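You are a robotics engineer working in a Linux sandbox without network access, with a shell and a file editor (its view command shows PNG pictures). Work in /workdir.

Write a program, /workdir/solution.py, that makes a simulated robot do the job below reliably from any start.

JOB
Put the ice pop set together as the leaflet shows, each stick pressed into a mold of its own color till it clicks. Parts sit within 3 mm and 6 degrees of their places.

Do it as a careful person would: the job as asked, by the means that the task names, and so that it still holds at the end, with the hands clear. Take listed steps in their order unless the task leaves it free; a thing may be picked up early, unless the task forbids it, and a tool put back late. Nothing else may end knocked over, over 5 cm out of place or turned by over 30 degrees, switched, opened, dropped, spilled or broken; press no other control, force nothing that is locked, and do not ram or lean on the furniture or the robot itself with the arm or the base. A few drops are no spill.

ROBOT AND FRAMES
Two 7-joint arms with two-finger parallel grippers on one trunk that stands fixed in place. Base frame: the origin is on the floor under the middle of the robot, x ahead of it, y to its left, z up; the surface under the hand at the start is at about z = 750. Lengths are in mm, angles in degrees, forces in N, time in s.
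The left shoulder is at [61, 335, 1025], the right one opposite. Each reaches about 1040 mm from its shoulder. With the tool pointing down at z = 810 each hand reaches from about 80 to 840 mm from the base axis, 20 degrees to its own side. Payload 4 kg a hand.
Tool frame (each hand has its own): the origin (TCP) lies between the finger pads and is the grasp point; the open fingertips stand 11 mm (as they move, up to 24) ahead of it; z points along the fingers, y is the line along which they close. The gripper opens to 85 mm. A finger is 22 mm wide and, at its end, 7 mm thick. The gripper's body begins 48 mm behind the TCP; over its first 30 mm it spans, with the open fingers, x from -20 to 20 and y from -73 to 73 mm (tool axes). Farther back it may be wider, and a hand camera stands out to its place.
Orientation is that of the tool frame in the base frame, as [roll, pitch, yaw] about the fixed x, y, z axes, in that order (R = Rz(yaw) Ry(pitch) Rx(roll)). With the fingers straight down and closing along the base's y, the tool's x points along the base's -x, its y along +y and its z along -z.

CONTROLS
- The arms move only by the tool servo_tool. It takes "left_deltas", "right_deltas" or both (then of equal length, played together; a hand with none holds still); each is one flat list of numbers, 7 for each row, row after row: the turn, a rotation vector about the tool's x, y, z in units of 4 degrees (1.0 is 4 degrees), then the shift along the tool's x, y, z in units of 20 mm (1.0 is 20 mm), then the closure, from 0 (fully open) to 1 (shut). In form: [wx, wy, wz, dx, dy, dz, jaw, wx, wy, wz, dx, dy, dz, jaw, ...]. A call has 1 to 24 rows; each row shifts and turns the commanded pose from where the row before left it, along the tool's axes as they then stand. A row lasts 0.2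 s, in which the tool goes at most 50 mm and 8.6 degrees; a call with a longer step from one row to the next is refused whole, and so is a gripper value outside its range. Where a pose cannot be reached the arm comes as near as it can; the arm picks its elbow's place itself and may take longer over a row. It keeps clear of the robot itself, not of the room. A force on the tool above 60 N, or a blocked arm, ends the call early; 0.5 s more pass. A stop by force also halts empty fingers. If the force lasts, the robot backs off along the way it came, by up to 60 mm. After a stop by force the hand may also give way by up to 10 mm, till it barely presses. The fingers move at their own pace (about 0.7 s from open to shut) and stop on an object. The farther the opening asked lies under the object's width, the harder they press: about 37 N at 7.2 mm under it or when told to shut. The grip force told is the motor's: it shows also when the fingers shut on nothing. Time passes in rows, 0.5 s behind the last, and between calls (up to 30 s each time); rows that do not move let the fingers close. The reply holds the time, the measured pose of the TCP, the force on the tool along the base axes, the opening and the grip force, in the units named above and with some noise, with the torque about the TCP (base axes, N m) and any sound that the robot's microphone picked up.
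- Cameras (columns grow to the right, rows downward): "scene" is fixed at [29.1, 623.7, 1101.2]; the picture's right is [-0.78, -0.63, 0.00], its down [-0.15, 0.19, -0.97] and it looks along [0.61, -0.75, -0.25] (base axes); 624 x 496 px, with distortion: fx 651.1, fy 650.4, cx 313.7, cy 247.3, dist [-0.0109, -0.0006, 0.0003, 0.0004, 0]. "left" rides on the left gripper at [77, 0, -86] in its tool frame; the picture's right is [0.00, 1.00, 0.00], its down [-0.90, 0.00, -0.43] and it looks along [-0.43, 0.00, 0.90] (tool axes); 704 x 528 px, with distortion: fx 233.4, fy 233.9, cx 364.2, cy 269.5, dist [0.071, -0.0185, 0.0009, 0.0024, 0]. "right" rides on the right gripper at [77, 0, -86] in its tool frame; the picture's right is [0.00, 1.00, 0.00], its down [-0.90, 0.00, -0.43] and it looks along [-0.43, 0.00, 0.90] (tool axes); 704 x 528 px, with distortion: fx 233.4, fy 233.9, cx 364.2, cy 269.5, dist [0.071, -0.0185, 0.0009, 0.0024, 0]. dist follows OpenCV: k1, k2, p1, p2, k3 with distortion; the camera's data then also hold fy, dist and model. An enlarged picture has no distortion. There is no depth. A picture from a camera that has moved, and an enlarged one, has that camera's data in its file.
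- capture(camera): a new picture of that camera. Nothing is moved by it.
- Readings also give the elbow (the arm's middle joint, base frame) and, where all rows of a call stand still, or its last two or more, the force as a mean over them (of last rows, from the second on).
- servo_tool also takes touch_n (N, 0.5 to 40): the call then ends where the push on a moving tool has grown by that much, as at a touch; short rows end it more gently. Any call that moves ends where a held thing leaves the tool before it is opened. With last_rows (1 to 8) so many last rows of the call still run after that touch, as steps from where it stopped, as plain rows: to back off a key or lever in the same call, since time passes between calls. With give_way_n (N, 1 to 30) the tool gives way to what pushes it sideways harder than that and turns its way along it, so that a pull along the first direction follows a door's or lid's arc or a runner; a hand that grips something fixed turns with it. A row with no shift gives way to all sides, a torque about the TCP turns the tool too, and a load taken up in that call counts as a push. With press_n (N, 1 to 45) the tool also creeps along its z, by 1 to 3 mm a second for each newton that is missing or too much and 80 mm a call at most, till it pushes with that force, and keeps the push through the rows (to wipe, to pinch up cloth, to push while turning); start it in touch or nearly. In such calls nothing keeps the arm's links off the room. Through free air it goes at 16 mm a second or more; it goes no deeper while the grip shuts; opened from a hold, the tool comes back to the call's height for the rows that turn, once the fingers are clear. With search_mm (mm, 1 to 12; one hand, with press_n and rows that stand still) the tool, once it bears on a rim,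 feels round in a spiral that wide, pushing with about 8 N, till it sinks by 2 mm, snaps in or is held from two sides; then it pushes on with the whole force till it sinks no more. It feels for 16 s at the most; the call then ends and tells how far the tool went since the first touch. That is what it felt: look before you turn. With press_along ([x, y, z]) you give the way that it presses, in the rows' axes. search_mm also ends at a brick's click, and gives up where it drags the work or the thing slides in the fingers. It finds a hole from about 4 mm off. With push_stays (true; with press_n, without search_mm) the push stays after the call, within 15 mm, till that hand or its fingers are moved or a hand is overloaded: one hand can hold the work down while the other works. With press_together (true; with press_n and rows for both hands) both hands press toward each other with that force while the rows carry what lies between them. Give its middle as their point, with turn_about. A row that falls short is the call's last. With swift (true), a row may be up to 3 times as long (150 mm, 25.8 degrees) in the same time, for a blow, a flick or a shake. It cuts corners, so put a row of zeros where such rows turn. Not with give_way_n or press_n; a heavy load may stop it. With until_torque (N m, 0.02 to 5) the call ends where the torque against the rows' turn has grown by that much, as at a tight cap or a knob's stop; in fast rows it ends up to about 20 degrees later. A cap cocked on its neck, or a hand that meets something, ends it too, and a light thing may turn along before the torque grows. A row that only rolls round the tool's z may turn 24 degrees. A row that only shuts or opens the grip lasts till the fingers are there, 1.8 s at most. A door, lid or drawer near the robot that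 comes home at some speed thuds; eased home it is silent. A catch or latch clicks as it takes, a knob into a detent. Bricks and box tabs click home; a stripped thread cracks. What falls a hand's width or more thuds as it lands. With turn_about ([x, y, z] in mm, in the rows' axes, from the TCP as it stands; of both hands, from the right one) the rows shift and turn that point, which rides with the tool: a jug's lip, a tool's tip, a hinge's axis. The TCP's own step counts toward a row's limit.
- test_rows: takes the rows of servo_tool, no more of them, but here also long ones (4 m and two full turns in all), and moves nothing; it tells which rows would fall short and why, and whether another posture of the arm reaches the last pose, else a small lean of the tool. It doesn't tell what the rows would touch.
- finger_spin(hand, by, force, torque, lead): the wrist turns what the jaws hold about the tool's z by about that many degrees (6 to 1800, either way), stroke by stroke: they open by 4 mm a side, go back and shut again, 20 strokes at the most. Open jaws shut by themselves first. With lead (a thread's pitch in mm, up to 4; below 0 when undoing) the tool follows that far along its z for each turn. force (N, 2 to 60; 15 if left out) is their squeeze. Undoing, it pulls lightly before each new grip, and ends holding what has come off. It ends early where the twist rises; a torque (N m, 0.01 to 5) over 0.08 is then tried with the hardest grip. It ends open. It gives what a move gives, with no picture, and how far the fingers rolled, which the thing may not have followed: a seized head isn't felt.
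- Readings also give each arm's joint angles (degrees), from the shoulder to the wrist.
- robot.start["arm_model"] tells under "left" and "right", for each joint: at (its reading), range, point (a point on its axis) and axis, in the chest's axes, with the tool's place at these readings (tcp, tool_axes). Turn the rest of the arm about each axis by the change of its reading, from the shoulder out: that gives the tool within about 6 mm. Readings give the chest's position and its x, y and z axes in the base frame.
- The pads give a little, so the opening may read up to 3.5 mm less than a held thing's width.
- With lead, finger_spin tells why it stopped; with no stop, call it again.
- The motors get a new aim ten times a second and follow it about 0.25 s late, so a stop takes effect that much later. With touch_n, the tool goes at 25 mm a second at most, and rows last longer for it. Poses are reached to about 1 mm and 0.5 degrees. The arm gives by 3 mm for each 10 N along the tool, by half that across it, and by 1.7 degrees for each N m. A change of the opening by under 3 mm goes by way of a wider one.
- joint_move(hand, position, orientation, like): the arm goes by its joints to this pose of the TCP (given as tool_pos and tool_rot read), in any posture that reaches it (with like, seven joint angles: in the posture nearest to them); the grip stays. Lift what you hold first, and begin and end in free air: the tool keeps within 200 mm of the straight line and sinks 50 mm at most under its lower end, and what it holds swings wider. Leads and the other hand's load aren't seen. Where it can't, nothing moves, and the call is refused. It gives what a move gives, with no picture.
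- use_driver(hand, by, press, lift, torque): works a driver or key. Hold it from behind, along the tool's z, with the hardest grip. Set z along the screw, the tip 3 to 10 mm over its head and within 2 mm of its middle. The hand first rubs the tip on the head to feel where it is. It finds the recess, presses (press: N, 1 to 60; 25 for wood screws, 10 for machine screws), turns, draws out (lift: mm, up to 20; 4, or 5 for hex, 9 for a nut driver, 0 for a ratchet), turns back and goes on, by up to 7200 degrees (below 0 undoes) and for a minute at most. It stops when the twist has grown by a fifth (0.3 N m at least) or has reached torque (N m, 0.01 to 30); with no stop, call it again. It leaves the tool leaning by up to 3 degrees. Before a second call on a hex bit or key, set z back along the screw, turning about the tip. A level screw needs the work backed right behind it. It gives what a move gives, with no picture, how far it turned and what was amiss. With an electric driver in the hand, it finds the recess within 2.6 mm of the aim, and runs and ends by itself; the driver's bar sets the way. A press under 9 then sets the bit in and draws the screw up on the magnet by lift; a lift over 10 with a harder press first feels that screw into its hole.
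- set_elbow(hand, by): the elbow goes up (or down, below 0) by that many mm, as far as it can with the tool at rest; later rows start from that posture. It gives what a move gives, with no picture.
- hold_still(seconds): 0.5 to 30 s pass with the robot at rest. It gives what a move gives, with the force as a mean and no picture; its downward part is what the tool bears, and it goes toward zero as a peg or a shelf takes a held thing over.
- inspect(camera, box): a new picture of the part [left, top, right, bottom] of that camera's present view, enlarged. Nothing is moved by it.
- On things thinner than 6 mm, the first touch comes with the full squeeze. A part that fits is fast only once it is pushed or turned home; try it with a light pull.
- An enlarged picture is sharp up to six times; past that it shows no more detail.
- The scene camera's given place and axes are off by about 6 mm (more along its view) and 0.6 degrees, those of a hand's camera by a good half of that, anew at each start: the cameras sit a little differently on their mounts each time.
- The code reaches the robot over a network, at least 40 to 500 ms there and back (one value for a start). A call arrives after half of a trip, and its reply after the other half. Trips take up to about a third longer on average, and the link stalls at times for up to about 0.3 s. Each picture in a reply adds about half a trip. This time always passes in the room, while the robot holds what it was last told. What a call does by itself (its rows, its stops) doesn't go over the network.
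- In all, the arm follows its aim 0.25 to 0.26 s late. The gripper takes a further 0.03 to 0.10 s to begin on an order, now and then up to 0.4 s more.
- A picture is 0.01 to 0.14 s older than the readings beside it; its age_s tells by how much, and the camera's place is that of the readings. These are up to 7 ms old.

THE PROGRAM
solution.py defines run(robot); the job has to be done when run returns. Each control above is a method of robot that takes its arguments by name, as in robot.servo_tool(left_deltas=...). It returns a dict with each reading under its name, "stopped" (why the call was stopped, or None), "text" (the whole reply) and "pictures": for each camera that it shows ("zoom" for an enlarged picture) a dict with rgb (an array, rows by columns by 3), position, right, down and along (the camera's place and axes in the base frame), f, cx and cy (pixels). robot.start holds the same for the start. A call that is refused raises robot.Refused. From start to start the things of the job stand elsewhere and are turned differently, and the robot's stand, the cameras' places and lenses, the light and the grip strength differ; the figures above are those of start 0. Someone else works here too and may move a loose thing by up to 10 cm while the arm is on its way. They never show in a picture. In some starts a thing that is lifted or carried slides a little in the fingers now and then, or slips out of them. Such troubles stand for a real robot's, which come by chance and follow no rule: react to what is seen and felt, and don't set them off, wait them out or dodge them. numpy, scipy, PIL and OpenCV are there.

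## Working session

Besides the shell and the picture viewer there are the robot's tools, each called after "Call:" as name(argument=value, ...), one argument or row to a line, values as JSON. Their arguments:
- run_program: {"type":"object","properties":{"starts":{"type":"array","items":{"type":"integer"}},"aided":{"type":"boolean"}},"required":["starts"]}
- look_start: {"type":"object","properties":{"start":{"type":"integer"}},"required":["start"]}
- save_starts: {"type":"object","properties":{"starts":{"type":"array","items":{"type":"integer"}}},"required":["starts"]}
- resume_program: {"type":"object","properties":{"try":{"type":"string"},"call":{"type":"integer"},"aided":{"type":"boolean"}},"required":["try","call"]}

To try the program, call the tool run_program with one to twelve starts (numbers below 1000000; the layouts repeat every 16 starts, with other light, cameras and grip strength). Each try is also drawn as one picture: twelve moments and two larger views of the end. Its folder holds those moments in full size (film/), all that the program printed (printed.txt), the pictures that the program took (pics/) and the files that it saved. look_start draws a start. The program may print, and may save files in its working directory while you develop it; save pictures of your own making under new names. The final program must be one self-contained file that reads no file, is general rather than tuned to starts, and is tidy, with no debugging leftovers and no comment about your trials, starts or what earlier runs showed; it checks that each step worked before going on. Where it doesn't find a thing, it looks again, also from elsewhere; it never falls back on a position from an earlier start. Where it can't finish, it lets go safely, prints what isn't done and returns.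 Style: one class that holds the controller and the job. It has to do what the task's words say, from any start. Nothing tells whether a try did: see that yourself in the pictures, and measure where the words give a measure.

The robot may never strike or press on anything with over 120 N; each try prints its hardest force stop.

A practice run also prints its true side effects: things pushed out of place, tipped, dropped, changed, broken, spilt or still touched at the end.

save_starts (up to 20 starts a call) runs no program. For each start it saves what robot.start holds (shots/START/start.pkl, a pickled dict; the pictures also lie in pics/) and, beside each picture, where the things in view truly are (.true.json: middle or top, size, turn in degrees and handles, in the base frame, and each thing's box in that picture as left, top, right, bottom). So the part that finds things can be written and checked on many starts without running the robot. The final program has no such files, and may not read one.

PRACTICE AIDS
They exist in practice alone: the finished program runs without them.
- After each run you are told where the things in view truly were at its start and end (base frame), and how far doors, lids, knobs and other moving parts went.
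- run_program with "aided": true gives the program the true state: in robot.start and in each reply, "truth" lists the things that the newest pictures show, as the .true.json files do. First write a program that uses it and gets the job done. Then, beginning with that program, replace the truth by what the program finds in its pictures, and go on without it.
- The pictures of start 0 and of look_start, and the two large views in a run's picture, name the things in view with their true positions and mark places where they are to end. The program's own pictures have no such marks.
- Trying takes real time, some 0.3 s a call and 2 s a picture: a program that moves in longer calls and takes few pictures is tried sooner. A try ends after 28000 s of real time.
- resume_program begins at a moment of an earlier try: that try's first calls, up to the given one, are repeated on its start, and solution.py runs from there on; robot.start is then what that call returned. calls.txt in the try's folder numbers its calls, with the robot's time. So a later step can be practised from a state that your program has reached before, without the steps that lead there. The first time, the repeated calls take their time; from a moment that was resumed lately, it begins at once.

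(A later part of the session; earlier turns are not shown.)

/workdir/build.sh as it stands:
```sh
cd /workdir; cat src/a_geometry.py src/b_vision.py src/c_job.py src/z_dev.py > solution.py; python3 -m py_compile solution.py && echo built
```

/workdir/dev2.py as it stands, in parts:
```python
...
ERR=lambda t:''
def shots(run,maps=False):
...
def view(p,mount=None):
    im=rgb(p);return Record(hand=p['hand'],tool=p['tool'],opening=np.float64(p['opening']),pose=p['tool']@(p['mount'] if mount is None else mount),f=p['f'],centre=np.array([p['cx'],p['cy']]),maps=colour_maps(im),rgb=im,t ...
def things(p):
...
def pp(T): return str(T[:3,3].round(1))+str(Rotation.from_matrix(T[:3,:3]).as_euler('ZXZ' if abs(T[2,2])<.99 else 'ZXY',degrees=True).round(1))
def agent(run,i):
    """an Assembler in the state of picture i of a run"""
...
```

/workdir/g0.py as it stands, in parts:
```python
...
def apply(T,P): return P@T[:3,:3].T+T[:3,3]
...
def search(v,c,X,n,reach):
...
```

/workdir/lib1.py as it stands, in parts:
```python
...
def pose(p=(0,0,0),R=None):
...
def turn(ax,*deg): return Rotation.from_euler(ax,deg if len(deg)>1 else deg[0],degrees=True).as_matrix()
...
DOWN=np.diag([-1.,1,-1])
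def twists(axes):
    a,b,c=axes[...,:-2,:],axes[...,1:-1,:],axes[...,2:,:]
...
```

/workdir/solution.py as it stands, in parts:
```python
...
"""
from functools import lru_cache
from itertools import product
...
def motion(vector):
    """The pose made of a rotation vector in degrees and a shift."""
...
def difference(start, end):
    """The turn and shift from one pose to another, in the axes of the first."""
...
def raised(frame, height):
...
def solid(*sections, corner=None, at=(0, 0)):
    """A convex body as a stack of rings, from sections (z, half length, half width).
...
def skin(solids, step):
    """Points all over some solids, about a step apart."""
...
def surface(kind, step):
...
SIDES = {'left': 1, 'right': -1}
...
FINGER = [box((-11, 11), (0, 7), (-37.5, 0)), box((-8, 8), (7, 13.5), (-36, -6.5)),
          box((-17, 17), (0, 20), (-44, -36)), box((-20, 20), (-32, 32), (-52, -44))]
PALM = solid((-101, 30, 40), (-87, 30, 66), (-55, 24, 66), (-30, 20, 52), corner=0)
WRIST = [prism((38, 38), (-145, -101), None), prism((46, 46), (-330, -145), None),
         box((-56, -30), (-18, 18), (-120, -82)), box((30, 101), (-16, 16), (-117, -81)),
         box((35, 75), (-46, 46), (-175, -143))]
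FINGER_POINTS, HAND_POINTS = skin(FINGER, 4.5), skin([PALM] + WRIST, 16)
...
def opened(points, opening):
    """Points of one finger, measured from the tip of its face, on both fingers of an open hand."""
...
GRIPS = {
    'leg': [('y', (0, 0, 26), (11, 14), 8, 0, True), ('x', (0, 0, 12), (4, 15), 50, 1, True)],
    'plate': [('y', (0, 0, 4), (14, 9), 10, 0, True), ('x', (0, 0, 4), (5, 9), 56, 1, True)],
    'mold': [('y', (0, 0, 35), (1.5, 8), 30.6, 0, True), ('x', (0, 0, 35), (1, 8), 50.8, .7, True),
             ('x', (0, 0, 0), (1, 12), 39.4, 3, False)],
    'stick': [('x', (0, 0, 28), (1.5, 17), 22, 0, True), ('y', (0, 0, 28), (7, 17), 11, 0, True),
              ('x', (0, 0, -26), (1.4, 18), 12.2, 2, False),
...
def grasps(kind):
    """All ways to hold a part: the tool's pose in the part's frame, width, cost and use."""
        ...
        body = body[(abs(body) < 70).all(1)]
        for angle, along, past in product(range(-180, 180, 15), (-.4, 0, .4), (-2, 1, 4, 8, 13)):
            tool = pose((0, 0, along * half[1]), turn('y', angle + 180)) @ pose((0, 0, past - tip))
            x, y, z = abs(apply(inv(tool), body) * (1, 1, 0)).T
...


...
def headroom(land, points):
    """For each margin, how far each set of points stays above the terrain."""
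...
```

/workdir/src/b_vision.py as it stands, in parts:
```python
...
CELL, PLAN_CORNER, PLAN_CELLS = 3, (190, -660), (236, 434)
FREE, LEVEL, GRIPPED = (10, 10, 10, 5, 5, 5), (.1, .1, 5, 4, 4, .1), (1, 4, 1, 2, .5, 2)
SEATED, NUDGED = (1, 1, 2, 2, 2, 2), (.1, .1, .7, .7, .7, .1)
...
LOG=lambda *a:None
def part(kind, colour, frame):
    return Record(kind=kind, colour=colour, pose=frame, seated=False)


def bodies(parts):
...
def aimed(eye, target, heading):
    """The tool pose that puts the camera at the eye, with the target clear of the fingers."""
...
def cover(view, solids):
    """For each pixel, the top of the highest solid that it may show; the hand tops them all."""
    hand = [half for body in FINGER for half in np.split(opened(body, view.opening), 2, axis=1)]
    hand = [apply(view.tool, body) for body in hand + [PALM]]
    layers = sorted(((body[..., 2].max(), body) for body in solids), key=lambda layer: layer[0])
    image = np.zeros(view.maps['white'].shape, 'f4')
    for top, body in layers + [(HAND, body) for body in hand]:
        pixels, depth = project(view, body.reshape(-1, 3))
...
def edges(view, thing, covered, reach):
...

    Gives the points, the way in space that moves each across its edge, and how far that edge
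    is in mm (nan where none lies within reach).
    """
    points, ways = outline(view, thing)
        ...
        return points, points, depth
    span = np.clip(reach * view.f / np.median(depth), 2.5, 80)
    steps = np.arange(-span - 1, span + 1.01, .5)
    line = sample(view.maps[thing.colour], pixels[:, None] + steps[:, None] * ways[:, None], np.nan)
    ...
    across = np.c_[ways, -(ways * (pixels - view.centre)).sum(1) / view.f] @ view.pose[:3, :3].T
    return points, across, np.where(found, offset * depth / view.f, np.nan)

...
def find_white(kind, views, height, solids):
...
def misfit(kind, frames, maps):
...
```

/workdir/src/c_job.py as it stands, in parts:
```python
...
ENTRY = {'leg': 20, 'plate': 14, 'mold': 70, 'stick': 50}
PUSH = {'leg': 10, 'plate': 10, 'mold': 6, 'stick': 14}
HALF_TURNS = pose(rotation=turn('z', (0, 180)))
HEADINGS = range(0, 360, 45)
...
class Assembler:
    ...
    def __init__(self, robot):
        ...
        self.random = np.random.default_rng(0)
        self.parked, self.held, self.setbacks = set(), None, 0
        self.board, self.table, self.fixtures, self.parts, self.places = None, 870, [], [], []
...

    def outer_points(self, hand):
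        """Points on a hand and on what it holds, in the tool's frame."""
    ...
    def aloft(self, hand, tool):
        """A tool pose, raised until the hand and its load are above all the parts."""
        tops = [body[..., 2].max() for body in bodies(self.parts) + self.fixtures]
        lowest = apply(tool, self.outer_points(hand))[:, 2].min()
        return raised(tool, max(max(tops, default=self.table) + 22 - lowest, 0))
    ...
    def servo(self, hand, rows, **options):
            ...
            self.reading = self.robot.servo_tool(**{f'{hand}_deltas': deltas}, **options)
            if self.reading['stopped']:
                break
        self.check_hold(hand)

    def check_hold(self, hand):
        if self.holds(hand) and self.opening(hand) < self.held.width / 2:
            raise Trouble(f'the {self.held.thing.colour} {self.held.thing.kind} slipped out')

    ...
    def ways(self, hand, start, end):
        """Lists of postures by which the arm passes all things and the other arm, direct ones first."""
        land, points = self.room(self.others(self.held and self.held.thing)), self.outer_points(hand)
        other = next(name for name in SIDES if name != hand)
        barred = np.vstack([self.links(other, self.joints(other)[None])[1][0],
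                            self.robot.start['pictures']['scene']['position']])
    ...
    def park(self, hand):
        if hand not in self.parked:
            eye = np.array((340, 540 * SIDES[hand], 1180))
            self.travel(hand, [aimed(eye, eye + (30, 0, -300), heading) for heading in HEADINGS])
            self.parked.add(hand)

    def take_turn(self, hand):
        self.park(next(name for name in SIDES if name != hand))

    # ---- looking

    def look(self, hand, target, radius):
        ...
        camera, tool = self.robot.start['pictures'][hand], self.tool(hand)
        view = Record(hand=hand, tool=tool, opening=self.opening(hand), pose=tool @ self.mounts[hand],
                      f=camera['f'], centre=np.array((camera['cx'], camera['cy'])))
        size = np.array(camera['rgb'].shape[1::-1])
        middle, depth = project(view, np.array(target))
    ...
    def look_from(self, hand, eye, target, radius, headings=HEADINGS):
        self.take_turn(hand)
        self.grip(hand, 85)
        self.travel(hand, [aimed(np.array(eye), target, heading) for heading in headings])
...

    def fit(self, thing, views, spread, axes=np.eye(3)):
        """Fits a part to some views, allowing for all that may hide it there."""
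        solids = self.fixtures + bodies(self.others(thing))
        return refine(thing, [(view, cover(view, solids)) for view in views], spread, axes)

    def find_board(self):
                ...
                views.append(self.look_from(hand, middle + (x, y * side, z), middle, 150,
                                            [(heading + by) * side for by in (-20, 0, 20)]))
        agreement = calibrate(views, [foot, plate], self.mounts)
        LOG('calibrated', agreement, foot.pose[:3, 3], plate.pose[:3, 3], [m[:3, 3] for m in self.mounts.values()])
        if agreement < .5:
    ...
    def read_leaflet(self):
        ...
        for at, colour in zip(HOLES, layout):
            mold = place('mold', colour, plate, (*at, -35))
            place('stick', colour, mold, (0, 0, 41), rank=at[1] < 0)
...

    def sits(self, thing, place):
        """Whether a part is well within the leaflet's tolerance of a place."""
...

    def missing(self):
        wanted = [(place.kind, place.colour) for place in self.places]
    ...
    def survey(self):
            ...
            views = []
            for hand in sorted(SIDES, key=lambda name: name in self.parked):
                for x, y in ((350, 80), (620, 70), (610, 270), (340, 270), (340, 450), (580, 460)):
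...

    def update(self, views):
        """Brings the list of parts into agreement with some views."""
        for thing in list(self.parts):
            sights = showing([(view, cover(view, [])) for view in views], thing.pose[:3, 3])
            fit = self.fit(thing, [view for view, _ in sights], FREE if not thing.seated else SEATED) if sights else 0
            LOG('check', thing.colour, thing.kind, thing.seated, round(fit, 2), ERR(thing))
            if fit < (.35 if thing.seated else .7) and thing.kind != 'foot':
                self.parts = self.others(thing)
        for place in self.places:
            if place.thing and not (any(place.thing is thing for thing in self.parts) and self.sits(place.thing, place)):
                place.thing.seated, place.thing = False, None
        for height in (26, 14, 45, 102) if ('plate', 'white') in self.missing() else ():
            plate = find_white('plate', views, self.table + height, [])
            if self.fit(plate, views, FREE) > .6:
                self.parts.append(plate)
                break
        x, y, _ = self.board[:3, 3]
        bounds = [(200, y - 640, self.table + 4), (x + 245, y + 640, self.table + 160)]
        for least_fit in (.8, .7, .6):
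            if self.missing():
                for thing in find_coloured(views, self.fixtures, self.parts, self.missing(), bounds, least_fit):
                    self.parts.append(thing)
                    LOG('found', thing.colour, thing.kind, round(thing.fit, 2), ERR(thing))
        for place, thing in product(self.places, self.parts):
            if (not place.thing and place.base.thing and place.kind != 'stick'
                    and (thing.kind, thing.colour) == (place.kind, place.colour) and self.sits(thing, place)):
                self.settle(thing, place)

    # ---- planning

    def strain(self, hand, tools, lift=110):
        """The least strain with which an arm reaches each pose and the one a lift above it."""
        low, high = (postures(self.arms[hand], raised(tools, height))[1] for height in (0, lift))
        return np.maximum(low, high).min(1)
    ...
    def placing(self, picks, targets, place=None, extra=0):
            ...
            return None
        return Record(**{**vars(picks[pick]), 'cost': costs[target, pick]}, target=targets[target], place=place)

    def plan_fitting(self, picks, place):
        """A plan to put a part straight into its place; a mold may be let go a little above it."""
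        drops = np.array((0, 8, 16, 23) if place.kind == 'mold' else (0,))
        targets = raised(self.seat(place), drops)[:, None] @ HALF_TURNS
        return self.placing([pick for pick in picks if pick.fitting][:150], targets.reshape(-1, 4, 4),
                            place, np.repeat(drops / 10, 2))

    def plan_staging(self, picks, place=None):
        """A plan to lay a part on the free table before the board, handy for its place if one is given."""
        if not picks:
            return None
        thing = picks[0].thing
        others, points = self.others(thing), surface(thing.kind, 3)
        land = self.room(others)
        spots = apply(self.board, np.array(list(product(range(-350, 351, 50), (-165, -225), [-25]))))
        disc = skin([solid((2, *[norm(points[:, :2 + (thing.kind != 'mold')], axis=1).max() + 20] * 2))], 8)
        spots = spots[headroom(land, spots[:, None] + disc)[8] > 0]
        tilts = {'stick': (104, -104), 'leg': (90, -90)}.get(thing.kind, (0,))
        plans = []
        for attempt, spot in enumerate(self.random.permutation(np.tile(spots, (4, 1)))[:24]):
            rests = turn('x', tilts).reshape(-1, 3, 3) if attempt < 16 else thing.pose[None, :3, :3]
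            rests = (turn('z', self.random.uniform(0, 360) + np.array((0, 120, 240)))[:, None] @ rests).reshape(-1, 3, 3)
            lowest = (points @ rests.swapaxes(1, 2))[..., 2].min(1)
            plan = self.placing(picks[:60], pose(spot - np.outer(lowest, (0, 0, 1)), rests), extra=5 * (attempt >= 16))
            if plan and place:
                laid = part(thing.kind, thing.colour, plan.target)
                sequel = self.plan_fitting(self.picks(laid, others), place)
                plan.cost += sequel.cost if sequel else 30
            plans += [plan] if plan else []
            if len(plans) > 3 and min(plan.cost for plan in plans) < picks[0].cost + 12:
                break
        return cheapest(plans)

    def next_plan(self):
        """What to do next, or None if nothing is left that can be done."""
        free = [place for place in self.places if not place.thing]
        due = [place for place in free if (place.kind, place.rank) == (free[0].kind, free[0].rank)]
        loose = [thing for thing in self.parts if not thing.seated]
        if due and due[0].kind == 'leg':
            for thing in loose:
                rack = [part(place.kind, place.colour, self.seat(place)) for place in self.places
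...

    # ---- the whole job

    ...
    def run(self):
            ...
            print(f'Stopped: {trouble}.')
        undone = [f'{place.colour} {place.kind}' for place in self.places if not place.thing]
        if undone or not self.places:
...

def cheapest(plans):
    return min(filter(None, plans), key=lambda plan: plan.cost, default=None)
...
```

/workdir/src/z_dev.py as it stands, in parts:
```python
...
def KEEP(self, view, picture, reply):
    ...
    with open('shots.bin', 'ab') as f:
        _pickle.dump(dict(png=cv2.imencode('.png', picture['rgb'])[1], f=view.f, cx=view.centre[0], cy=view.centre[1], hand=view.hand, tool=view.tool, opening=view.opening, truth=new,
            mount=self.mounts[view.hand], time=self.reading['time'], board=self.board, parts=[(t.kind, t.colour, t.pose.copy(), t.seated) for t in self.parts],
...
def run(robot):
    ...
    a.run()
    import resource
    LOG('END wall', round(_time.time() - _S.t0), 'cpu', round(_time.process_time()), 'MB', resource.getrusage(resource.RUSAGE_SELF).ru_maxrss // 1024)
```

View /workdir/v/m.png

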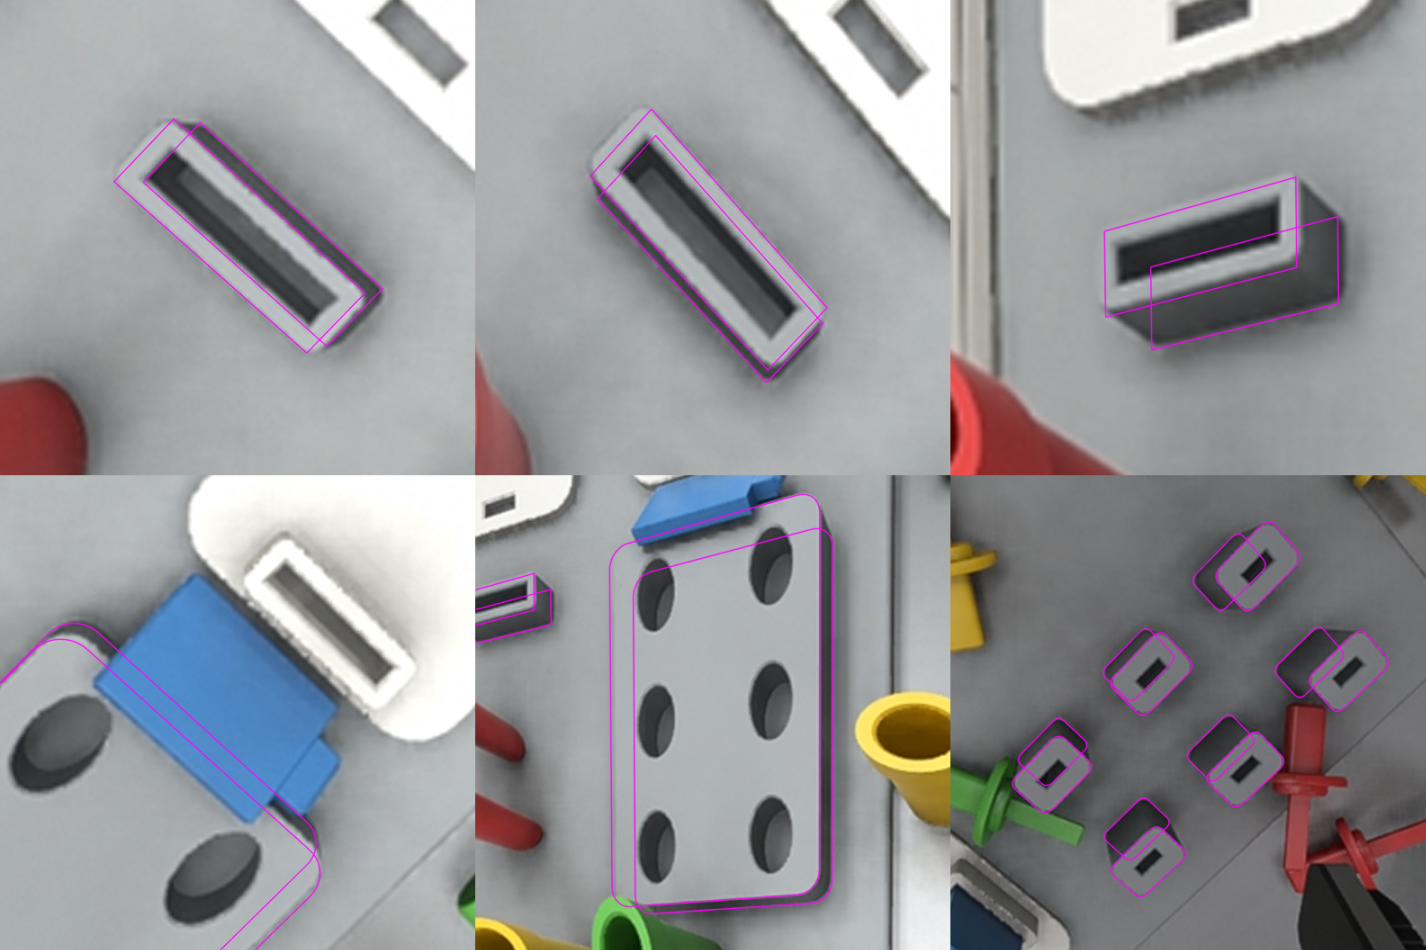

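```bash
cd /workdir && cp -r src src_v1 && python3 - <<'EOF'
def sub(p, pairs):
    s=open(p).read()
    for a,b in pairs:
        assert s.count(a)==1,(p,s.count(a),a)
        s=s.replace(a,b)
    open(p,'w').write(s)
sub('src/a_geometry.py',[
("""    'leg': [('y', (0, 0, 26), (11, 14), 8, 0, True), ('x', (0, 0, 12), (4, 15), 50, 1, True)],
""","""    'leg': [('y', (0, 0, 26), (11, 14), 8, 0, True), ('x', (0, 0, 12), (4, 15), 50, 1, True),
            ('x', (0, 0, 34), (4, 6), 24, 1, True), ('x', (0, 0, -24), (4, 16), 50, 3, False),
            ('y', (14, 0, -7), (10, 32), 8, 3, False), ('y', (-14, 0, -7), (10, 32), 8, 3, False)],
"""),
("""             ('x', (0, 0, 0), (1, 12), 39.4, 3, False)],
""","""             ('x', (0, 0, -15), (1, 18), 37.6, 3, False), ('y', (0, 0, -15), (1, 18), 22.6, 3, False)],
"""),
("""def twists(axes):""","""def hand_solids(tool, opening):
    fingers = [half for body in FINGER for half in np.split(opened(body, opening), 2, axis=1)]
    return [apply(tool, body) for body in fingers + [PALM] + WRIST]


def twists(axes):"""),
])
sub('src/b_vision.py',[
("""FREE, LEVEL, GRIPPED = (10, 10, 10, 5, 5, 5), (.1, .1, 5, 4, 4, .1), (1, 4, 1, 2, .5, 2)""",
 """FREE, LEVEL, GRIPPED = (10, 10, 10, 5, 5, 5), (.1, .1, 3, 1.2, 1.2, .1), (1, 4, 1, 2, .5, 2)"""),
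("""the hand tops them all.\"\"\"
    hand = [half for body in FINGER for half in np.split(opened(body, view.opening), 2, axis=1)]
    hand = [apply(view.tool, body) for body in hand + [PALM]]
""","""the hands top them all.\"\"\"
"""),
("for body in hand]:","for body in view.hands]:"),
("""    Gives the points, the way in space that moves each across its edge, and how far that edge
    is in mm (nan where none lies within reach).
""","""    Gives the points, the way in space that moves each across its edge, and how far that edge
    is in mm (nan where none lies within reach). In a far view both are scaled down.
"""),
("""    span = np.clip(reach * view.f / np.median(depth), 2.5, 80)
""","""    weight = min(330 / np.median(depth), 1)
    span = np.clip(reach / weight * view.f / np.median(depth), 2.5, 80)
"""),
("return points, across, np.where(found, offset * depth / view.f, np.nan)","return points, weight * across, weight * np.where(found, offset * depth / view.f, np.nan)"),
])
sub('src/c_job.py',[
("PUSH = {'leg': 10, 'plate': 10, 'mold': 6, 'stick': 14}\n","PUSH = {'leg': 10, 'plate': 10, 'mold': 6, 'stick': 15}\n# Lower than this above its seat a stick binds in its mold and would lift it.\nBINDING = 28\n"),
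("self.parked, self.held, self.setbacks = set(), None, 0","self.parked, self.held, self.setbacks, self.clicked = set(), None, 0, False"),
("""        tops = [body[..., 2].max() for body in bodies(self.parts) + self.fixtures]
""","""        tops = [body[..., 2].max() for body in bodies(self.lying()) + self.fixtures]
"""),
("""    def outer_points(self, hand):""","""    def lying(self):
        return self.others(self.held and self.held.thing)

    def outer_points(self, hand):"""),
("self.room(self.others(self.held and self.held.thing))","self.room(self.lying())"),
("""            if self.reading['stopped']:
                break
""","""            self.clicked |= bool(re.search('heard:.*(snap|click)', self.reading['text']))
            if self.reading['stopped']:
                break
"""),
("""        if hand not in self.parked:
            eye = np.array((340, 540 * SIDES[hand], 1180))
            self.travel(hand, [aimed(eye, eye + (30, 0, -300), heading) for heading in HEADINGS])
""","""        \"\"\"Takes a hand aside, to where its camera overlooks the other's work.\"\"\"
        if hand not in self.parked:
            eye = np.array((350, 560 * SIDES[hand], 1170))
            self.travel(hand, [aimed(eye, (520, 150 * SIDES[hand], 750), heading) for heading in HEADINGS])
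"""),
("""        view = Record(hand=hand, tool=tool, opening=self.opening(hand), pose=tool @ self.mounts[hand],
                      f=camera['f'], centre=np.array((camera['cx'], camera['cy'])))
""","""        view = Record(hand=hand, tool=tool, pose=tool @ self.mounts[hand], f=camera['f'],
                      centre=np.array((camera['cx'], camera['cy'])),
                      hands=hand_solids(tool, self.opening(hand))[:-len(WRIST)]
                      + hand_solids(self.tool(OTHER[hand]), self.opening(OTHER[hand])))
"""),
("""        other = next(name for name in SIDES if name != hand)
        barred = np.vstack([self.links(other, self.joints(other)[None])[1][0],""","""        barred = np.vstack([self.links(OTHER[hand], self.joints(OTHER[hand])[None])[1][0],"""),
("""    def take_turn(self, hand):
        self.park(next(name for name in SIDES if name != hand))

""",""),
("""        self.take_turn(hand)
        self.grip(hand, 85)""","""        self.park(OTHER[hand])
        self.grip(hand, 85)"""),
("""        self.take_turn(hand)
        self.grip(hand, plan.opening)""","""        self.park(OTHER[hand])
        self.grip(hand, plan.opening)"""),
("""    def fit(self, thing, views, spread, axes=np.eye(3)):
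        \"\"\"Fits a part to some views, allowing for all that may hide it there.\"\"\"
        solids = self.fixtures + bodies(self.others(thing))
        return refine(thing, [(view, cover(view, solids)) for view in views], spread, axes)
""","""    def look_with_both(self, target, radius):
        return [self.look(hand, target, radius) for hand in SIDES]

    def sights(self, thing, views):
        \"\"\"Some views, each with the cover of all that may hide a part there.\"\"\"
        return [(view, cover(view, self.fixtures + bodies(self.others(thing)))) for view in views]
"""),
("""                                            [(heading + by) * side for by in (-20, 0, 20)]))
""","""                                            [(heading + by) * side for by in (-20, 0, 20)]))
            views.append(self.look(OTHER[hand], middle, 170))
"""),
("""            mold = place('mold', colour, plate, (*at, -35))""","""            mold = place('mold', colour, plate, (*at, -35), rank=at[0] != 0)"""),
])
s=open('src/c_job.py').read()
i=s.index("    def sits(self");j=s.index("    def missing(self")
s=s[:i]+'''    def nearest_seat(self, thing, place):
        """Of the two ways round in which a part can sit in a place, the one nearer to its pose."""
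        return max(self.seat(place) @ HALF_TURNS, key=lambda frame: frame[:3, 0] @ thing.pose[:3, 0])

    def within(self, thing, place, height=3.5):
        """Whether a part stands true in a place of its own, at most so high above the seat."""
        error = difference(self.nearest_seat(thing, place), thing.pose)
        return ((thing.kind, thing.colour) == (place.kind, place.colour)
                and norm(error[:3]) < 6 and norm(error[3:5]) < 3.5 and -3.5 < error[5] < height)

    def entered(self, thing, place):
        return self.within(thing, place, BINDING if thing.kind == 'stick' else ENTRY[thing.kind] / 2)

    def settle(self, thing, place):
        """Counts a part as fitted, with its frame turned the way that its place's is."""
        thing.pose = thing.pose @ inv(self.nearest_seat(thing, place)) @ self.seat(place)
        thing.seated, place.thing = True, thing

'''+s[j:]
i=s.index("    def update(self");j=s.index("    # ---- planning")
s=s[:i]+'''    def update(self, views):
        """Brings the list of parts into agreement with some views."""
        for thing in self.parts:
            sights = showing(self.sights(thing, views), thing.pose[:3, 3])
            thing.fit = refine(thing, sights, SEATED if thing.seated else FREE) if sights else 0
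            LOG('check', thing.colour, thing.kind, thing.seated, round(thing.fit, 2), ERR(thing))
        foot, *others = self.parts
        self.parts = [foot] + [thing for thing in others if thing.fit > (.35 if thing.seated else .7)]
        if foot.fit < .55:
            moved = find_white('foot', views, self.table + 25, [])
            if refine(moved, self.sights(foot, views), SEATED) > foot.fit + .1:
                foot.pose = moved.pose
        for place in self.places:
            if place.thing and not (any(place.thing is thing for thing in self.parts)
                                    and self.within(place.thing, place)):
                place.thing.seated, place.thing = False, None
        for height in (26, 14, 45, 102) if ('plate', 'white') in self.missing() else ():
            plate = find_white('plate', views, self.table + height, [])
            if refine(plate, self.sights(plate, views), FREE) > .6:
                self.parts.append(plate)
                break
        x, y, _ = self.board[:3, 3]
        bounds = [(200, y - 640, self.table + 4), (x + 245, y + 640, self.table + 160)]
        for least_fit in (.8, .7, .6):
            if self.missing():
                for thing in find_coloured(views, self.fixtures, self.parts, self.missing(), bounds, least_fit):
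                    self.parts.append(thing)
                    LOG('found', thing.colour, thing.kind, round(thing.fit, 2), ERR(thing))
        for place, thing in product(self.places, self.parts):
            if not place.thing and place.base.thing and place.kind != 'stick' and self.within(thing, place):
                self.settle(thing, place)

'''+s[j:]
i=s.index("    def plan_fitting(self");j=s.index("    # ---- the whole job")
s=s[:i]+'''    def plan_fitting(self, picks, place):
        """A plan to put a part straight into its place; a mold may be let go a little above it."""
        picks, plans = [pick for pick in picks if pick.fitting][:150], []
        if picks and self.entered(picks[0].thing, place):
            return self.placing(picks, self.nearest_seat(picks[0].thing, place)[None], place, -20)
        for drop in (0, 12, 23) if picks and place.kind == 'mold' else (0,):
            plans.append(self.placing(picks, raised(self.seat(place), drop) @ HALF_TURNS, place, drop / 10))
            if plans[-1] and plans[-1].cost < picks[0].cost + 3:
                break
        return cheapest(plans)

    def plan_staging(self, picks, place=None):
        """A plan to lay a part on the free table before the board, handy for its place if one is given."""
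        if not picks:
            return None
        thing = picks[0].thing
        others, points = self.others(thing), surface(thing.kind, 3)
        spots = apply(self.board, np.array(list(product(range(-350, 351, 50), (-165, -225), [-25]))))
        disc = skin([solid((2, *[norm(points, axis=1).max() + 20] * 2))], 8)
        spots = spots[headroom(self.room(others), spots[:, None] + disc)[8] > 0]
        plans = []
        for attempt, spot in enumerate(self.random.permutation(np.tile(spots, (24, 1)))[:24]):
            tilts = RESTS[thing.kind][attempt % len(RESTS[thing.kind])]
            rests = turn('x', tilts) if attempt < 18 else thing.pose[None, :3, :3]
            yaws = turn('z', self.random.uniform(0, 90) + np.arange(0, 360, 90))
            rests = (yaws[:, None] @ rests).reshape(-1, 3, 3)
            lowest = (points @ rests.swapaxes(1, 2))[..., 2].min(1)
            targets = pose(spot - np.outer(lowest, (0, 0, 1)), rests)
            plan = self.placing(picks[:60], targets, extra=5 * (attempt >= 18))
            if plan and place:
                sequel = self.plan_fitting(self.picks(part(thing.kind, thing.colour, plan.target), others), place)
                plan.cost += sequel.cost if sequel else 30
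            plans += [plan] if plan else []
            if len(plans) > 3 and cheapest(plans).cost < picks[0].cost + 10:
                break
        return cheapest(plans)

    def hinders(self, thing):
        """Whether a loose part lies where another is to go, or where the rack would shut it in."""
        free = [place for place in self.places if not place.thing]
        if any(self.entered(thing, place) for place in free):
            return False
        points = apply(thing.pose, surface(thing.kind, 3))
        for place in free:
            local, size = apply(inv(self.seat(place)), points), surface(place.kind, 8).max(0) + 3
            if ((abs(local[:, :2]) < size[:2]).all(1) & (local[:, 2] > -size[2])).any():
                return True
        rack = [part(place.kind, place.colour, self.seat(place)) for place in free
                if STEPS.index(place.kind) < STEPS.index(thing.kind)]
        return (thing.kind in STEPS[2:] and rack and (abs(difference(self.parts[0].pose, thing.pose)[3:5]) < (220, 130)).all()
                and not any(pick.cost < 12 for pick in self.picks(thing, self.parts[:1] + rack)))

    def plan_for(self, due):
        """A plan to fill one of some places, or to make that easier by laying a part elsewhere."""
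        loose = [thing for thing in self.parts if not thing.seated]
        wanted = [(thing, place) for thing, place in product(loose, due)
                  if (thing.kind, thing.colour) == (place.kind, place.colour)]
        wanted = [pair for pair in wanted if self.entered(*pair)] or wanted
        wanted = [(self.picks(thing, self.others(thing)), thing, place) for thing, place in wanted]
        wanted.sort(key=lambda entry: entry[0][0].cost if entry[0] else np.inf)
        plan = None
        for picks, _, place in wanted:
            if picks and not (plan and plan.cost < picks[0].cost + 1):
                plan = cheapest([plan, self.plan_fitting(picks, place)])
        if plan and plan.cost < 10:
            return plan
        detours = []
        for picks, _, place in wanted:
            detours.append(self.plan_staging(picks, place))
            if detours[-1] and detours[-1].cost < 18:
                return plan if plan and plan.cost < detours[-1].cost else detours[-1]
        for thing in loose:
            if not thing.moved and any(0 < norm(thing.pose[:3, 3] - other.pose[:3, 3]) < 120 for _, other, _ in wanted):
                detour = self.plan_staging(self.picks(thing, self.others(thing)))
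                if detour and detour.cost < 18:
                    return detour
        return plan or cheapest(detours)

    def next_plan(self):
        """What to do next, or None if nothing is left that can be done."""
        for thing in self.parts:
            if not thing.seated and self.hinders(thing):
                plan = self.plan_staging(self.picks(thing, self.others(thing)))
                if plan:
                    return plan
        free = [place for place in self.places if not place.thing]
        for rank in (False, True):
            plan = self.plan_for([place for place in free if (place.kind, place.rank) == (free[0].kind, rank)])
            if plan:
                return plan
        return None

    # ---- handling

    def fetch(self, plan):
        """Takes hold of a part, after a last look at it."""
        hand, thing = plan.hand, plan.thing
        self.park(OTHER[hand])
        self.grip(hand, plan.opening)
        self.travel(hand, self.aloft(hand, thing.pose @ plan.grasp), then=thing.pose @ plan.grasp)
        before = thing.pose
        fit = refine(thing, self.sights(thing, [self.look(hand, before[:3, 3], SIZE[thing.kind] + 20)]), LEVEL)
        LOG('before grasp', round(fit, 2), difference(before, thing.pose), ERR(thing))
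        if fit < .55 or norm(difference(before, thing.pose)) > 7:
            raise Trouble(f'the {name(thing)} is no longer where it was')
        goal = thing.pose @ plan.grasp
        room = headroom(self.room(self.parts), apply(goal, self.outer_points(hand)))[8]
        self.hop(hand, raised(goal, max(10 - room, 15)))
        short = self.slide(hand, goal, 5, touch_n=6)
        LOG('down', round(short, 1), difference(goal, self.tool(hand)))
        if short > 3:
            raise Trouble(f'the {hand} hand met something on its way down')
        plan.grasp = plan.grasp @ pose(np.array((1, 0, 1)) * difference(goal, self.tool(hand))[3:])
        self.grip(hand, 0)
        LOG('width', self.opening(hand), plan.width)
        if not -4 < self.opening(hand) - plan.width < 3:
            self.grip(hand, plan.opening)
            raise Trouble(f'the {hand} hand missed the {name(thing)}')
        self.held = plan

    def regard(self, plan):
        """Measures how the part now lies in the hand, and where the part that takes it is."""
        thing, tool, base = plan.thing, self.tool(plan.hand), plan.place and plan.place.base.thing
        thing.pose = tool @ inv(plan.grasp)
        views = self.look_with_both((2 * thing.pose + plan.target)[:3, 3] / 3, SIZE[thing.kind] + 20)
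        sights = self.sights(thing, views)
        fit = refine(thing, sights, GRIPPED, tool[:3, :3])
        if fit < .75 and thing.kind != 'plate':
            slides = np.array(list(product([0], range(-30, 31, 5), [0], range(-15, 16, 3), [0], range(-15, 16, 3))))
            frames = tool @ motion(slides) @ inv(plan.grasp)
            costs = misfit(thing.kind, frames, [(view, misfit_map(view, covered, thing.colour, thing.pose[:3, 3]))
                                                for view, covered in sights])
            slid = part(thing.kind, thing.colour, frames[(costs + norm(slides, axis=1) / 80).argmin()])
            better = refine(slid, sights, GRIPPED, tool[:3, :3])
            if better > fit + .05:
                fit, thing.pose = better, slid.pose
        LOG('in hand', round(fit, 2), difference(inv(thing.pose) @ tool, plan.grasp), ERR(thing))
        if fit < .4:
            raise Trouble(f'the {name(thing)} does not lie in the hand as it should')
        plan.grasp = inv(thing.pose) @ tool
        if base:
            before = base.pose
            fit = refine(base, self.sights(base, views), NUDGED)
            LOG('base', round(fit, 2), difference(before, base.pose), ERR(base))
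            if fit < .35:
                raise Trouble(f'the {name(base)} is no longer where it was')
            plan.target = base.pose @ inv(before) @ plan.target

    def press_home(self, plan):
        """Lowers the held part into its place; tells whether it got there, and a stick with a click."""
        hand, kind, goal = plan.hand, plan.thing.kind, plan.target @ plan.grasp
        drop = plan.target[2, 3] - self.seat(plan.place)[2, 3]
        gentle = raised(goal, {'mold': 12, 'stick': BINDING}.get(kind, 99))
        if gentle[2, 3] < self.tool(hand)[2, 3] and self.slide(hand, gentle, 5, touch_n=5) > 3:
            LOG('early touch', difference(goal, self.tool(hand)), self.reading[f'{hand}_wrist_force'])
            return False
        beyond, self.clicked = 8 if kind == 'stick' else 0 if drop > 1 else 3, False
        left = self.slide(hand, raised(goal, -beyond), 2.5, touch_n=PUSH[kind]) - beyond
        LOG('press', round(left, 1), (self.tool(hand) - goal)[:3, 3], self.reading[f'{hand}_wrist_force'], self.clicked)
        if not self.clicked and (left > 2 or kind == 'stick'):
            self.servo(hand, [np.zeros(6)] * 3, press_n=PUSH[kind] + 7, search_mm=3,
                       press_along=(-self.tool(hand)[2, :3]).tolist())
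            left = self.tool(hand)[2, 3] - goal[2, 3]
            LOG('search', round(left, 1), (self.tool(hand) - goal)[:3, 3], self.reading[f'{hand}_wrist_force'], self.clicked)
        return self.clicked or left < (1 if kind == 'stick' else 2.5)

    def deliver(self, plan):
        """Carries the held part to its place or its spot on the table and lets go of it there."""
        hand, thing, place = plan.hand, plan.thing, plan.place
        drop = plan.target[2, 3] - self.seat(place)[2, 3] if place else 0
        entry = ENTRY[thing.kind] - drop + 5 if place else 15
        home = place and self.entered(thing, place) and self.press_home(plan)
        for attempt in range(4):
            if home or self.bound(plan):
                break
            if attempt:
                self.slide(hand, raised(plan.target @ plan.grasp, entry + 5), 6)
            else:
                self.rise(hand)
                self.travel(hand, self.aloft(hand, plan.target @ plan.grasp), then=plan.target @ plan.grasp)
            self.hop(hand, raised(plan.target @ plan.grasp, entry + 12))
            self.regard(plan)
            self.hop(hand, raised(plan.target @ plan.grasp, entry))
            home = self.press_home(plan) if place else self.set_down(plan)
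        if not home:
            raise Trouble(f'the {name(thing)} does not go in')
        self.release(plan)
        thing.pose, thing.moved = raised(plan.target, -drop), True
        self.rise(hand)
        if place:
            views = self.look_with_both(thing.pose[:3, 3], SIZE[thing.kind])
            fit = refine(thing, self.sights(thing, views), SEATED)
            LOG('placed', round(fit, 2), difference(self.nearest_seat(thing, place), thing.pose), ERR(thing))
            self.settle(thing, place)
            if fit < .35 or not self.within(thing, place):
                raise Trouble(f'the {name(thing)} may not sit in its place')

    def set_down(self, plan):
        return self.slide(plan.hand, raised(plan.target @ plan.grasp, -1), 4, touch_n=3) < 8

    def bound(self, plan):
        """Whether the held part is a stick that binds in its mold."""
        plan.thing.pose = self.tool(plan.hand) @ inv(plan.grasp)
        return plan.thing.kind == 'stick' and plan.place and self.entered(plan.thing, plan.place)

    def release(self, plan):
        self.held = None
        self.grip(plan.hand, plan.width + 8)

    def recover(self):
        """Lays down what is still held and draws the hands up."""
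        for _ in range(3):
            plan = self.held
            if plan and self.opening(plan.hand) > plan.width / 2 and not self.bound(plan):
                try:
                    self.rise(plan.hand)
                    self.held = self.plan_staging([plan]) or plan
                    if self.held is not plan:
                        self.deliver(self.held)
                except Trouble as trouble:
                    print(trouble)
        plan = self.held
        if plan:
            self.held, tool = None, self.tool(plan.hand)
            if self.opening(plan.hand) > plan.width / 2:
                self.slide(plan.hand, raised(tool, self.table - tool[2, 3]), 4, touch_n=3)
            self.parts = self.others(plan.thing)
            self.release(plan)
        for hand in SIDES:
            self.rise(hand)

'''+s[j:]
s=s.replace("Record(**{**vars(picks[pick]), 'cost': costs[target, pick]}, target=targets[target], place=place)","Record(**{**vars(picks[pick]), 'cost': costs[target, pick], 'target': targets[target], 'place': place})")
s=s.replace("raise Trouble(f'the {self.held.thing.colour} {self.held.thing.kind} slipped out')","raise Trouble(f'the {name(self.held.thing)} slipped out')")
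s=s.replace("undone = [f'{place.colour} {place.kind}' for","undone = [name(place) for")
s=s.replace("def cheapest(plans):","def name(thing):\n    return f'{thing.colour} {thing.kind}'\n\n\ndef cheapest(plans):")
s=s.replace("HALF_TURNS = pose","""# The tilts in which each part rests on the table, and the radius of a view that holds it.
RESTS = {'leg': [(90, -90)], 'plate': [(0,)], 'mold': [(0,), (86, -86)], 'stick': [(104, -104)]}
SIZE = {'leg': 65, 'plate': 125, 'mold': 65, 'stick': 65}
OTHER = {'left': 'right', 'right': 'left'}
HALF_TURNS = pose""")
s=s.replace("key=lambda name: name in self.parked","key=self.parked.__contains__")
open('src/c_job.py','w').write(s)
sub('src/a_geometry.py',[("from functools","import re\nfrom functools")])
sub('src/b_vision.py',[("pose=frame, seated=False)","pose=frame, seated=False, moved=False)")])
sub('src/z_dev.py',[("opening=view.opening","opening=self.opening(view.hand), hands=[b.astype('f4') for b in view.hands]")])
sub('dev2.py',[("opening=np.float64(p['opening']),","hands=p['hands'] if 'hands' in p else hand_solids(p['tool'],np.float64(p['opening']))[:-len(WRIST)],")])
EOF
cat > t6.py <<'EOF'
# offline: plan the rest of a job from the state at a picture:  t6.py RUN INDEX
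from dev2 import *
def play(a,quiet=False):
    out=[]
    for i in range(30):
        t=time.time();p=a.next_plan()
        if not p: break
        T=p.thing.pose@p.grasp;U=p.target@p.grasp
        if not quiet: print(p.thing.colour,p.thing.kind,p.thing.pose[:3,3].round(),p.hand,p.width,p.opening-p.width,'cost',round(p.cost,1),'tilt',np.degrees(np.arccos([-T[2,2],-U[2,2]])).round(),p.target[:3,3].round(),'' if p.place else 'STAGE',round(time.time()-t,1))
        a.parked={h for h in SIDES if h!=p.hand}
        p.thing.pose=a.seat(p.place) if p.place else p.target;p.thing.moved=True
        if p.place: a.settle(p.thing,p.place)
    print('left:',[(x.colour,x.kind) for x in a.places if not x.thing])
if __name__=='__main__':
    a=agent(sys.argv[1],int(sys.argv[2]))
    if a.missing():
        S=shots(sys.argv[1]);i=int(sys.argv[2]);a.update([view(p) for p in S[i-11:i+1]])
    play(a)
EOF
sh build.sh; time python3 t6.py 010_start7 39
```

```text
built
left: [('blue', 'leg'), ('white', 'plate'), ('yellow', 'mold'), ('red', 'mold'), ('red', 'mold'), ('green', 'mold'), ('green', 'mold'), ('yellow', 'mold'), ('red', 'stick'), ('yellow', 'stick'), ('green', 'stick'), ('green', 'stick'), ('red', 'stick'), ('yellow', 'stick')]
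real	0m12.263s
user	0m12.674s
sys	0m0.632s
```

```bash
cd /workdir && cat > t5.py <<'EOF'
from dev2 import *
a=agent('010_start7',39);S=shots('010_start7');a.update([view(p) for p in S[28:40]])
th=[t for t in a.parts if t.kind=='leg' and not t.seated][0];print(pp(th.pose),th.pose[:3,:3])
g,w,c,f=grasps('leg');T=th.pose@g
for W in np.unique(w):
    k=np.flatnonzero((w==W)&(T[:,2,2]<-.45));n0=len(k)
    k=k[headroom(a.room(a.parts),apply(T[k],HAND_POINTS))[8]>3];n1=len(k)
    near=a.room(a.others(th),th.pose[:3,3]);r=headroom(near,apply(T[k],opened(FINGER_POINTS,w[k])))[1] if len(k) else [0]
    print(W,(w==W).sum(),n0,n1,np.max(r))
print(len(a.picks(th,a.others(th))))
EOF
python3 t5.py
```

```text
[539.3 182.8 778.1][-90.   89.3 151.4] [[ 0.  -0.  -1. ]
 [ 0.9  0.5  0. ]
 [ 0.5 -0.9  0. ]]
8 742 128 0 0
24 70 10 7 0.4729049306329216
50 1032 400 200 -18.51656814865339
0
```

```bash
cd /workdir && cat > sub.py <<'EOF'
def sub(p, pairs):
    p='/workdir/'+p;s=open(p).read()
    for a,b in pairs:
        assert s.count(a)==1,(p,s.count(a),a)
        s=s.replace(a,b)
    open(p,'w').write(s)
def swap(p, start, end, new):
    p='/workdir/'+p;s=open(p).read();assert s.count(start)==1,(start,s.count(start));i=s.index(start);j=s.index(end,i+1)
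    open(p,'w').write(s[:i]+new+s[j:])
EOF
python3 - <<'EOF'
from sub import *
sub('src/a_geometry.py',[
("""('y', (-14, 0, -7), (10, 32), 8, 3, False)],
""","""('y', (-14, 0, -7), (10, 32), 8, 3, False),
            ('z', (20, 0, -7), (4, 5), 70, 2, False), ('z', (-20, 0, -7), (4, 5), 70, 2, False)],
"""),
("(-.4, 0, .4), (-2, 1, 4, 8, 13)","(-5, 0, 5), (-2, 1, 4, 8, 13)"),("along * half[1])","along)")])
EOF
sh build.sh; time python3 t6.py 010_start7 39
```

```text
built
blue leg [539. 183. 778.] left 70 14 cost 12.0 tilt [ 2. 30.] [ 313. -170.  753.] STAGE 4.7
blue leg [ 313. -170.  753.] left 50 14 cost 6.5 tilt [15. 75.] [539. 138. 810.]  0.5
white plate [698.  30. 776.] left 10 14 cost 0.4 tilt [15. 15.] [539.  30. 852.]  1.1
yellow mold [624. 435. 805.] left 50.8 14.0 cost 1.6 tilt [0. 0.] [571.  30. 817.]  3.9
red mold [697. 286. 806.] left 50.8 14.0 cost 1.6 tilt [0. 0.] [507.  30. 817.]  1.8
yellow mold [417. 354. 794.] left 30.6 14.0 cost 1.3 tilt [0. 0.] [506. -34. 817.]  3.8
green mold [547. 438. 806.] left 30.6 14.0 cost 1.2 tilt [0. 0.] [507.  94. 817.]  3.1
red mold [687. 347. 806.] left 30.6 14.0 cost 1.2 tilt [0. 0.] [571.  94. 817.]  1.3
green mold [378. 169. 763.] right 50.8 14.0 cost 5.7 tilt [28. 60.] [570. -34. 840.]  0.7
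yellow stick [ 685. -208.  781.] right 22.0 7.0 cost 2.8 tilt [29. 75.] [571.  30. 858.]  2.7
green stick [ 689. -330.  780.] right 22.0 14.0 cost 4.0 tilt [1. 1.] [313.  30. 767.] STAGE 4.4
green stick [313.  30. 767.] right 22.0 14.0 cost 3.0 tilt [14. 90.] [571. -34. 858.]  1.4
red stick [ 459. -256.  780.] right 12.2 14.0 cost 4.9 tilt [1. 1.] [313.  80. 767.] STAGE 3.6
red stick [ 391. -257.  768.] right 22.0 14.0 cost 1.7 tilt [29. 75.] [571.  94. 858.]  1.1
red stick [313.  80. 767.] right 22.0 14.0 cost 2.6 tilt [14. 90.] [507.  30. 858.]  0.9
yellow stick [ 557. -408.  770.] right 22.0 14.0 cost 5.1 tilt [27.  1.] [313. 180. 766.] STAGE 3.8
yellow stick [313. 180. 766.] left 22.0 14.0 cost 2.4 tilt [29. 75.] [507. -34. 858.]  0.7
green stick [ 576. -131.  780.] right 6.0 14.0 cost 9.7 tilt [14. 14.] [313. -70. 767.] STAGE 3.1
green stick [313. -70. 767.] right 22.0 14.0 cost 2.3 tilt [14. 90.] [507.  94. 858.]  0.7
left: []
real	0m52.200s
user	0m52.722s
sys	0m0.778s
```

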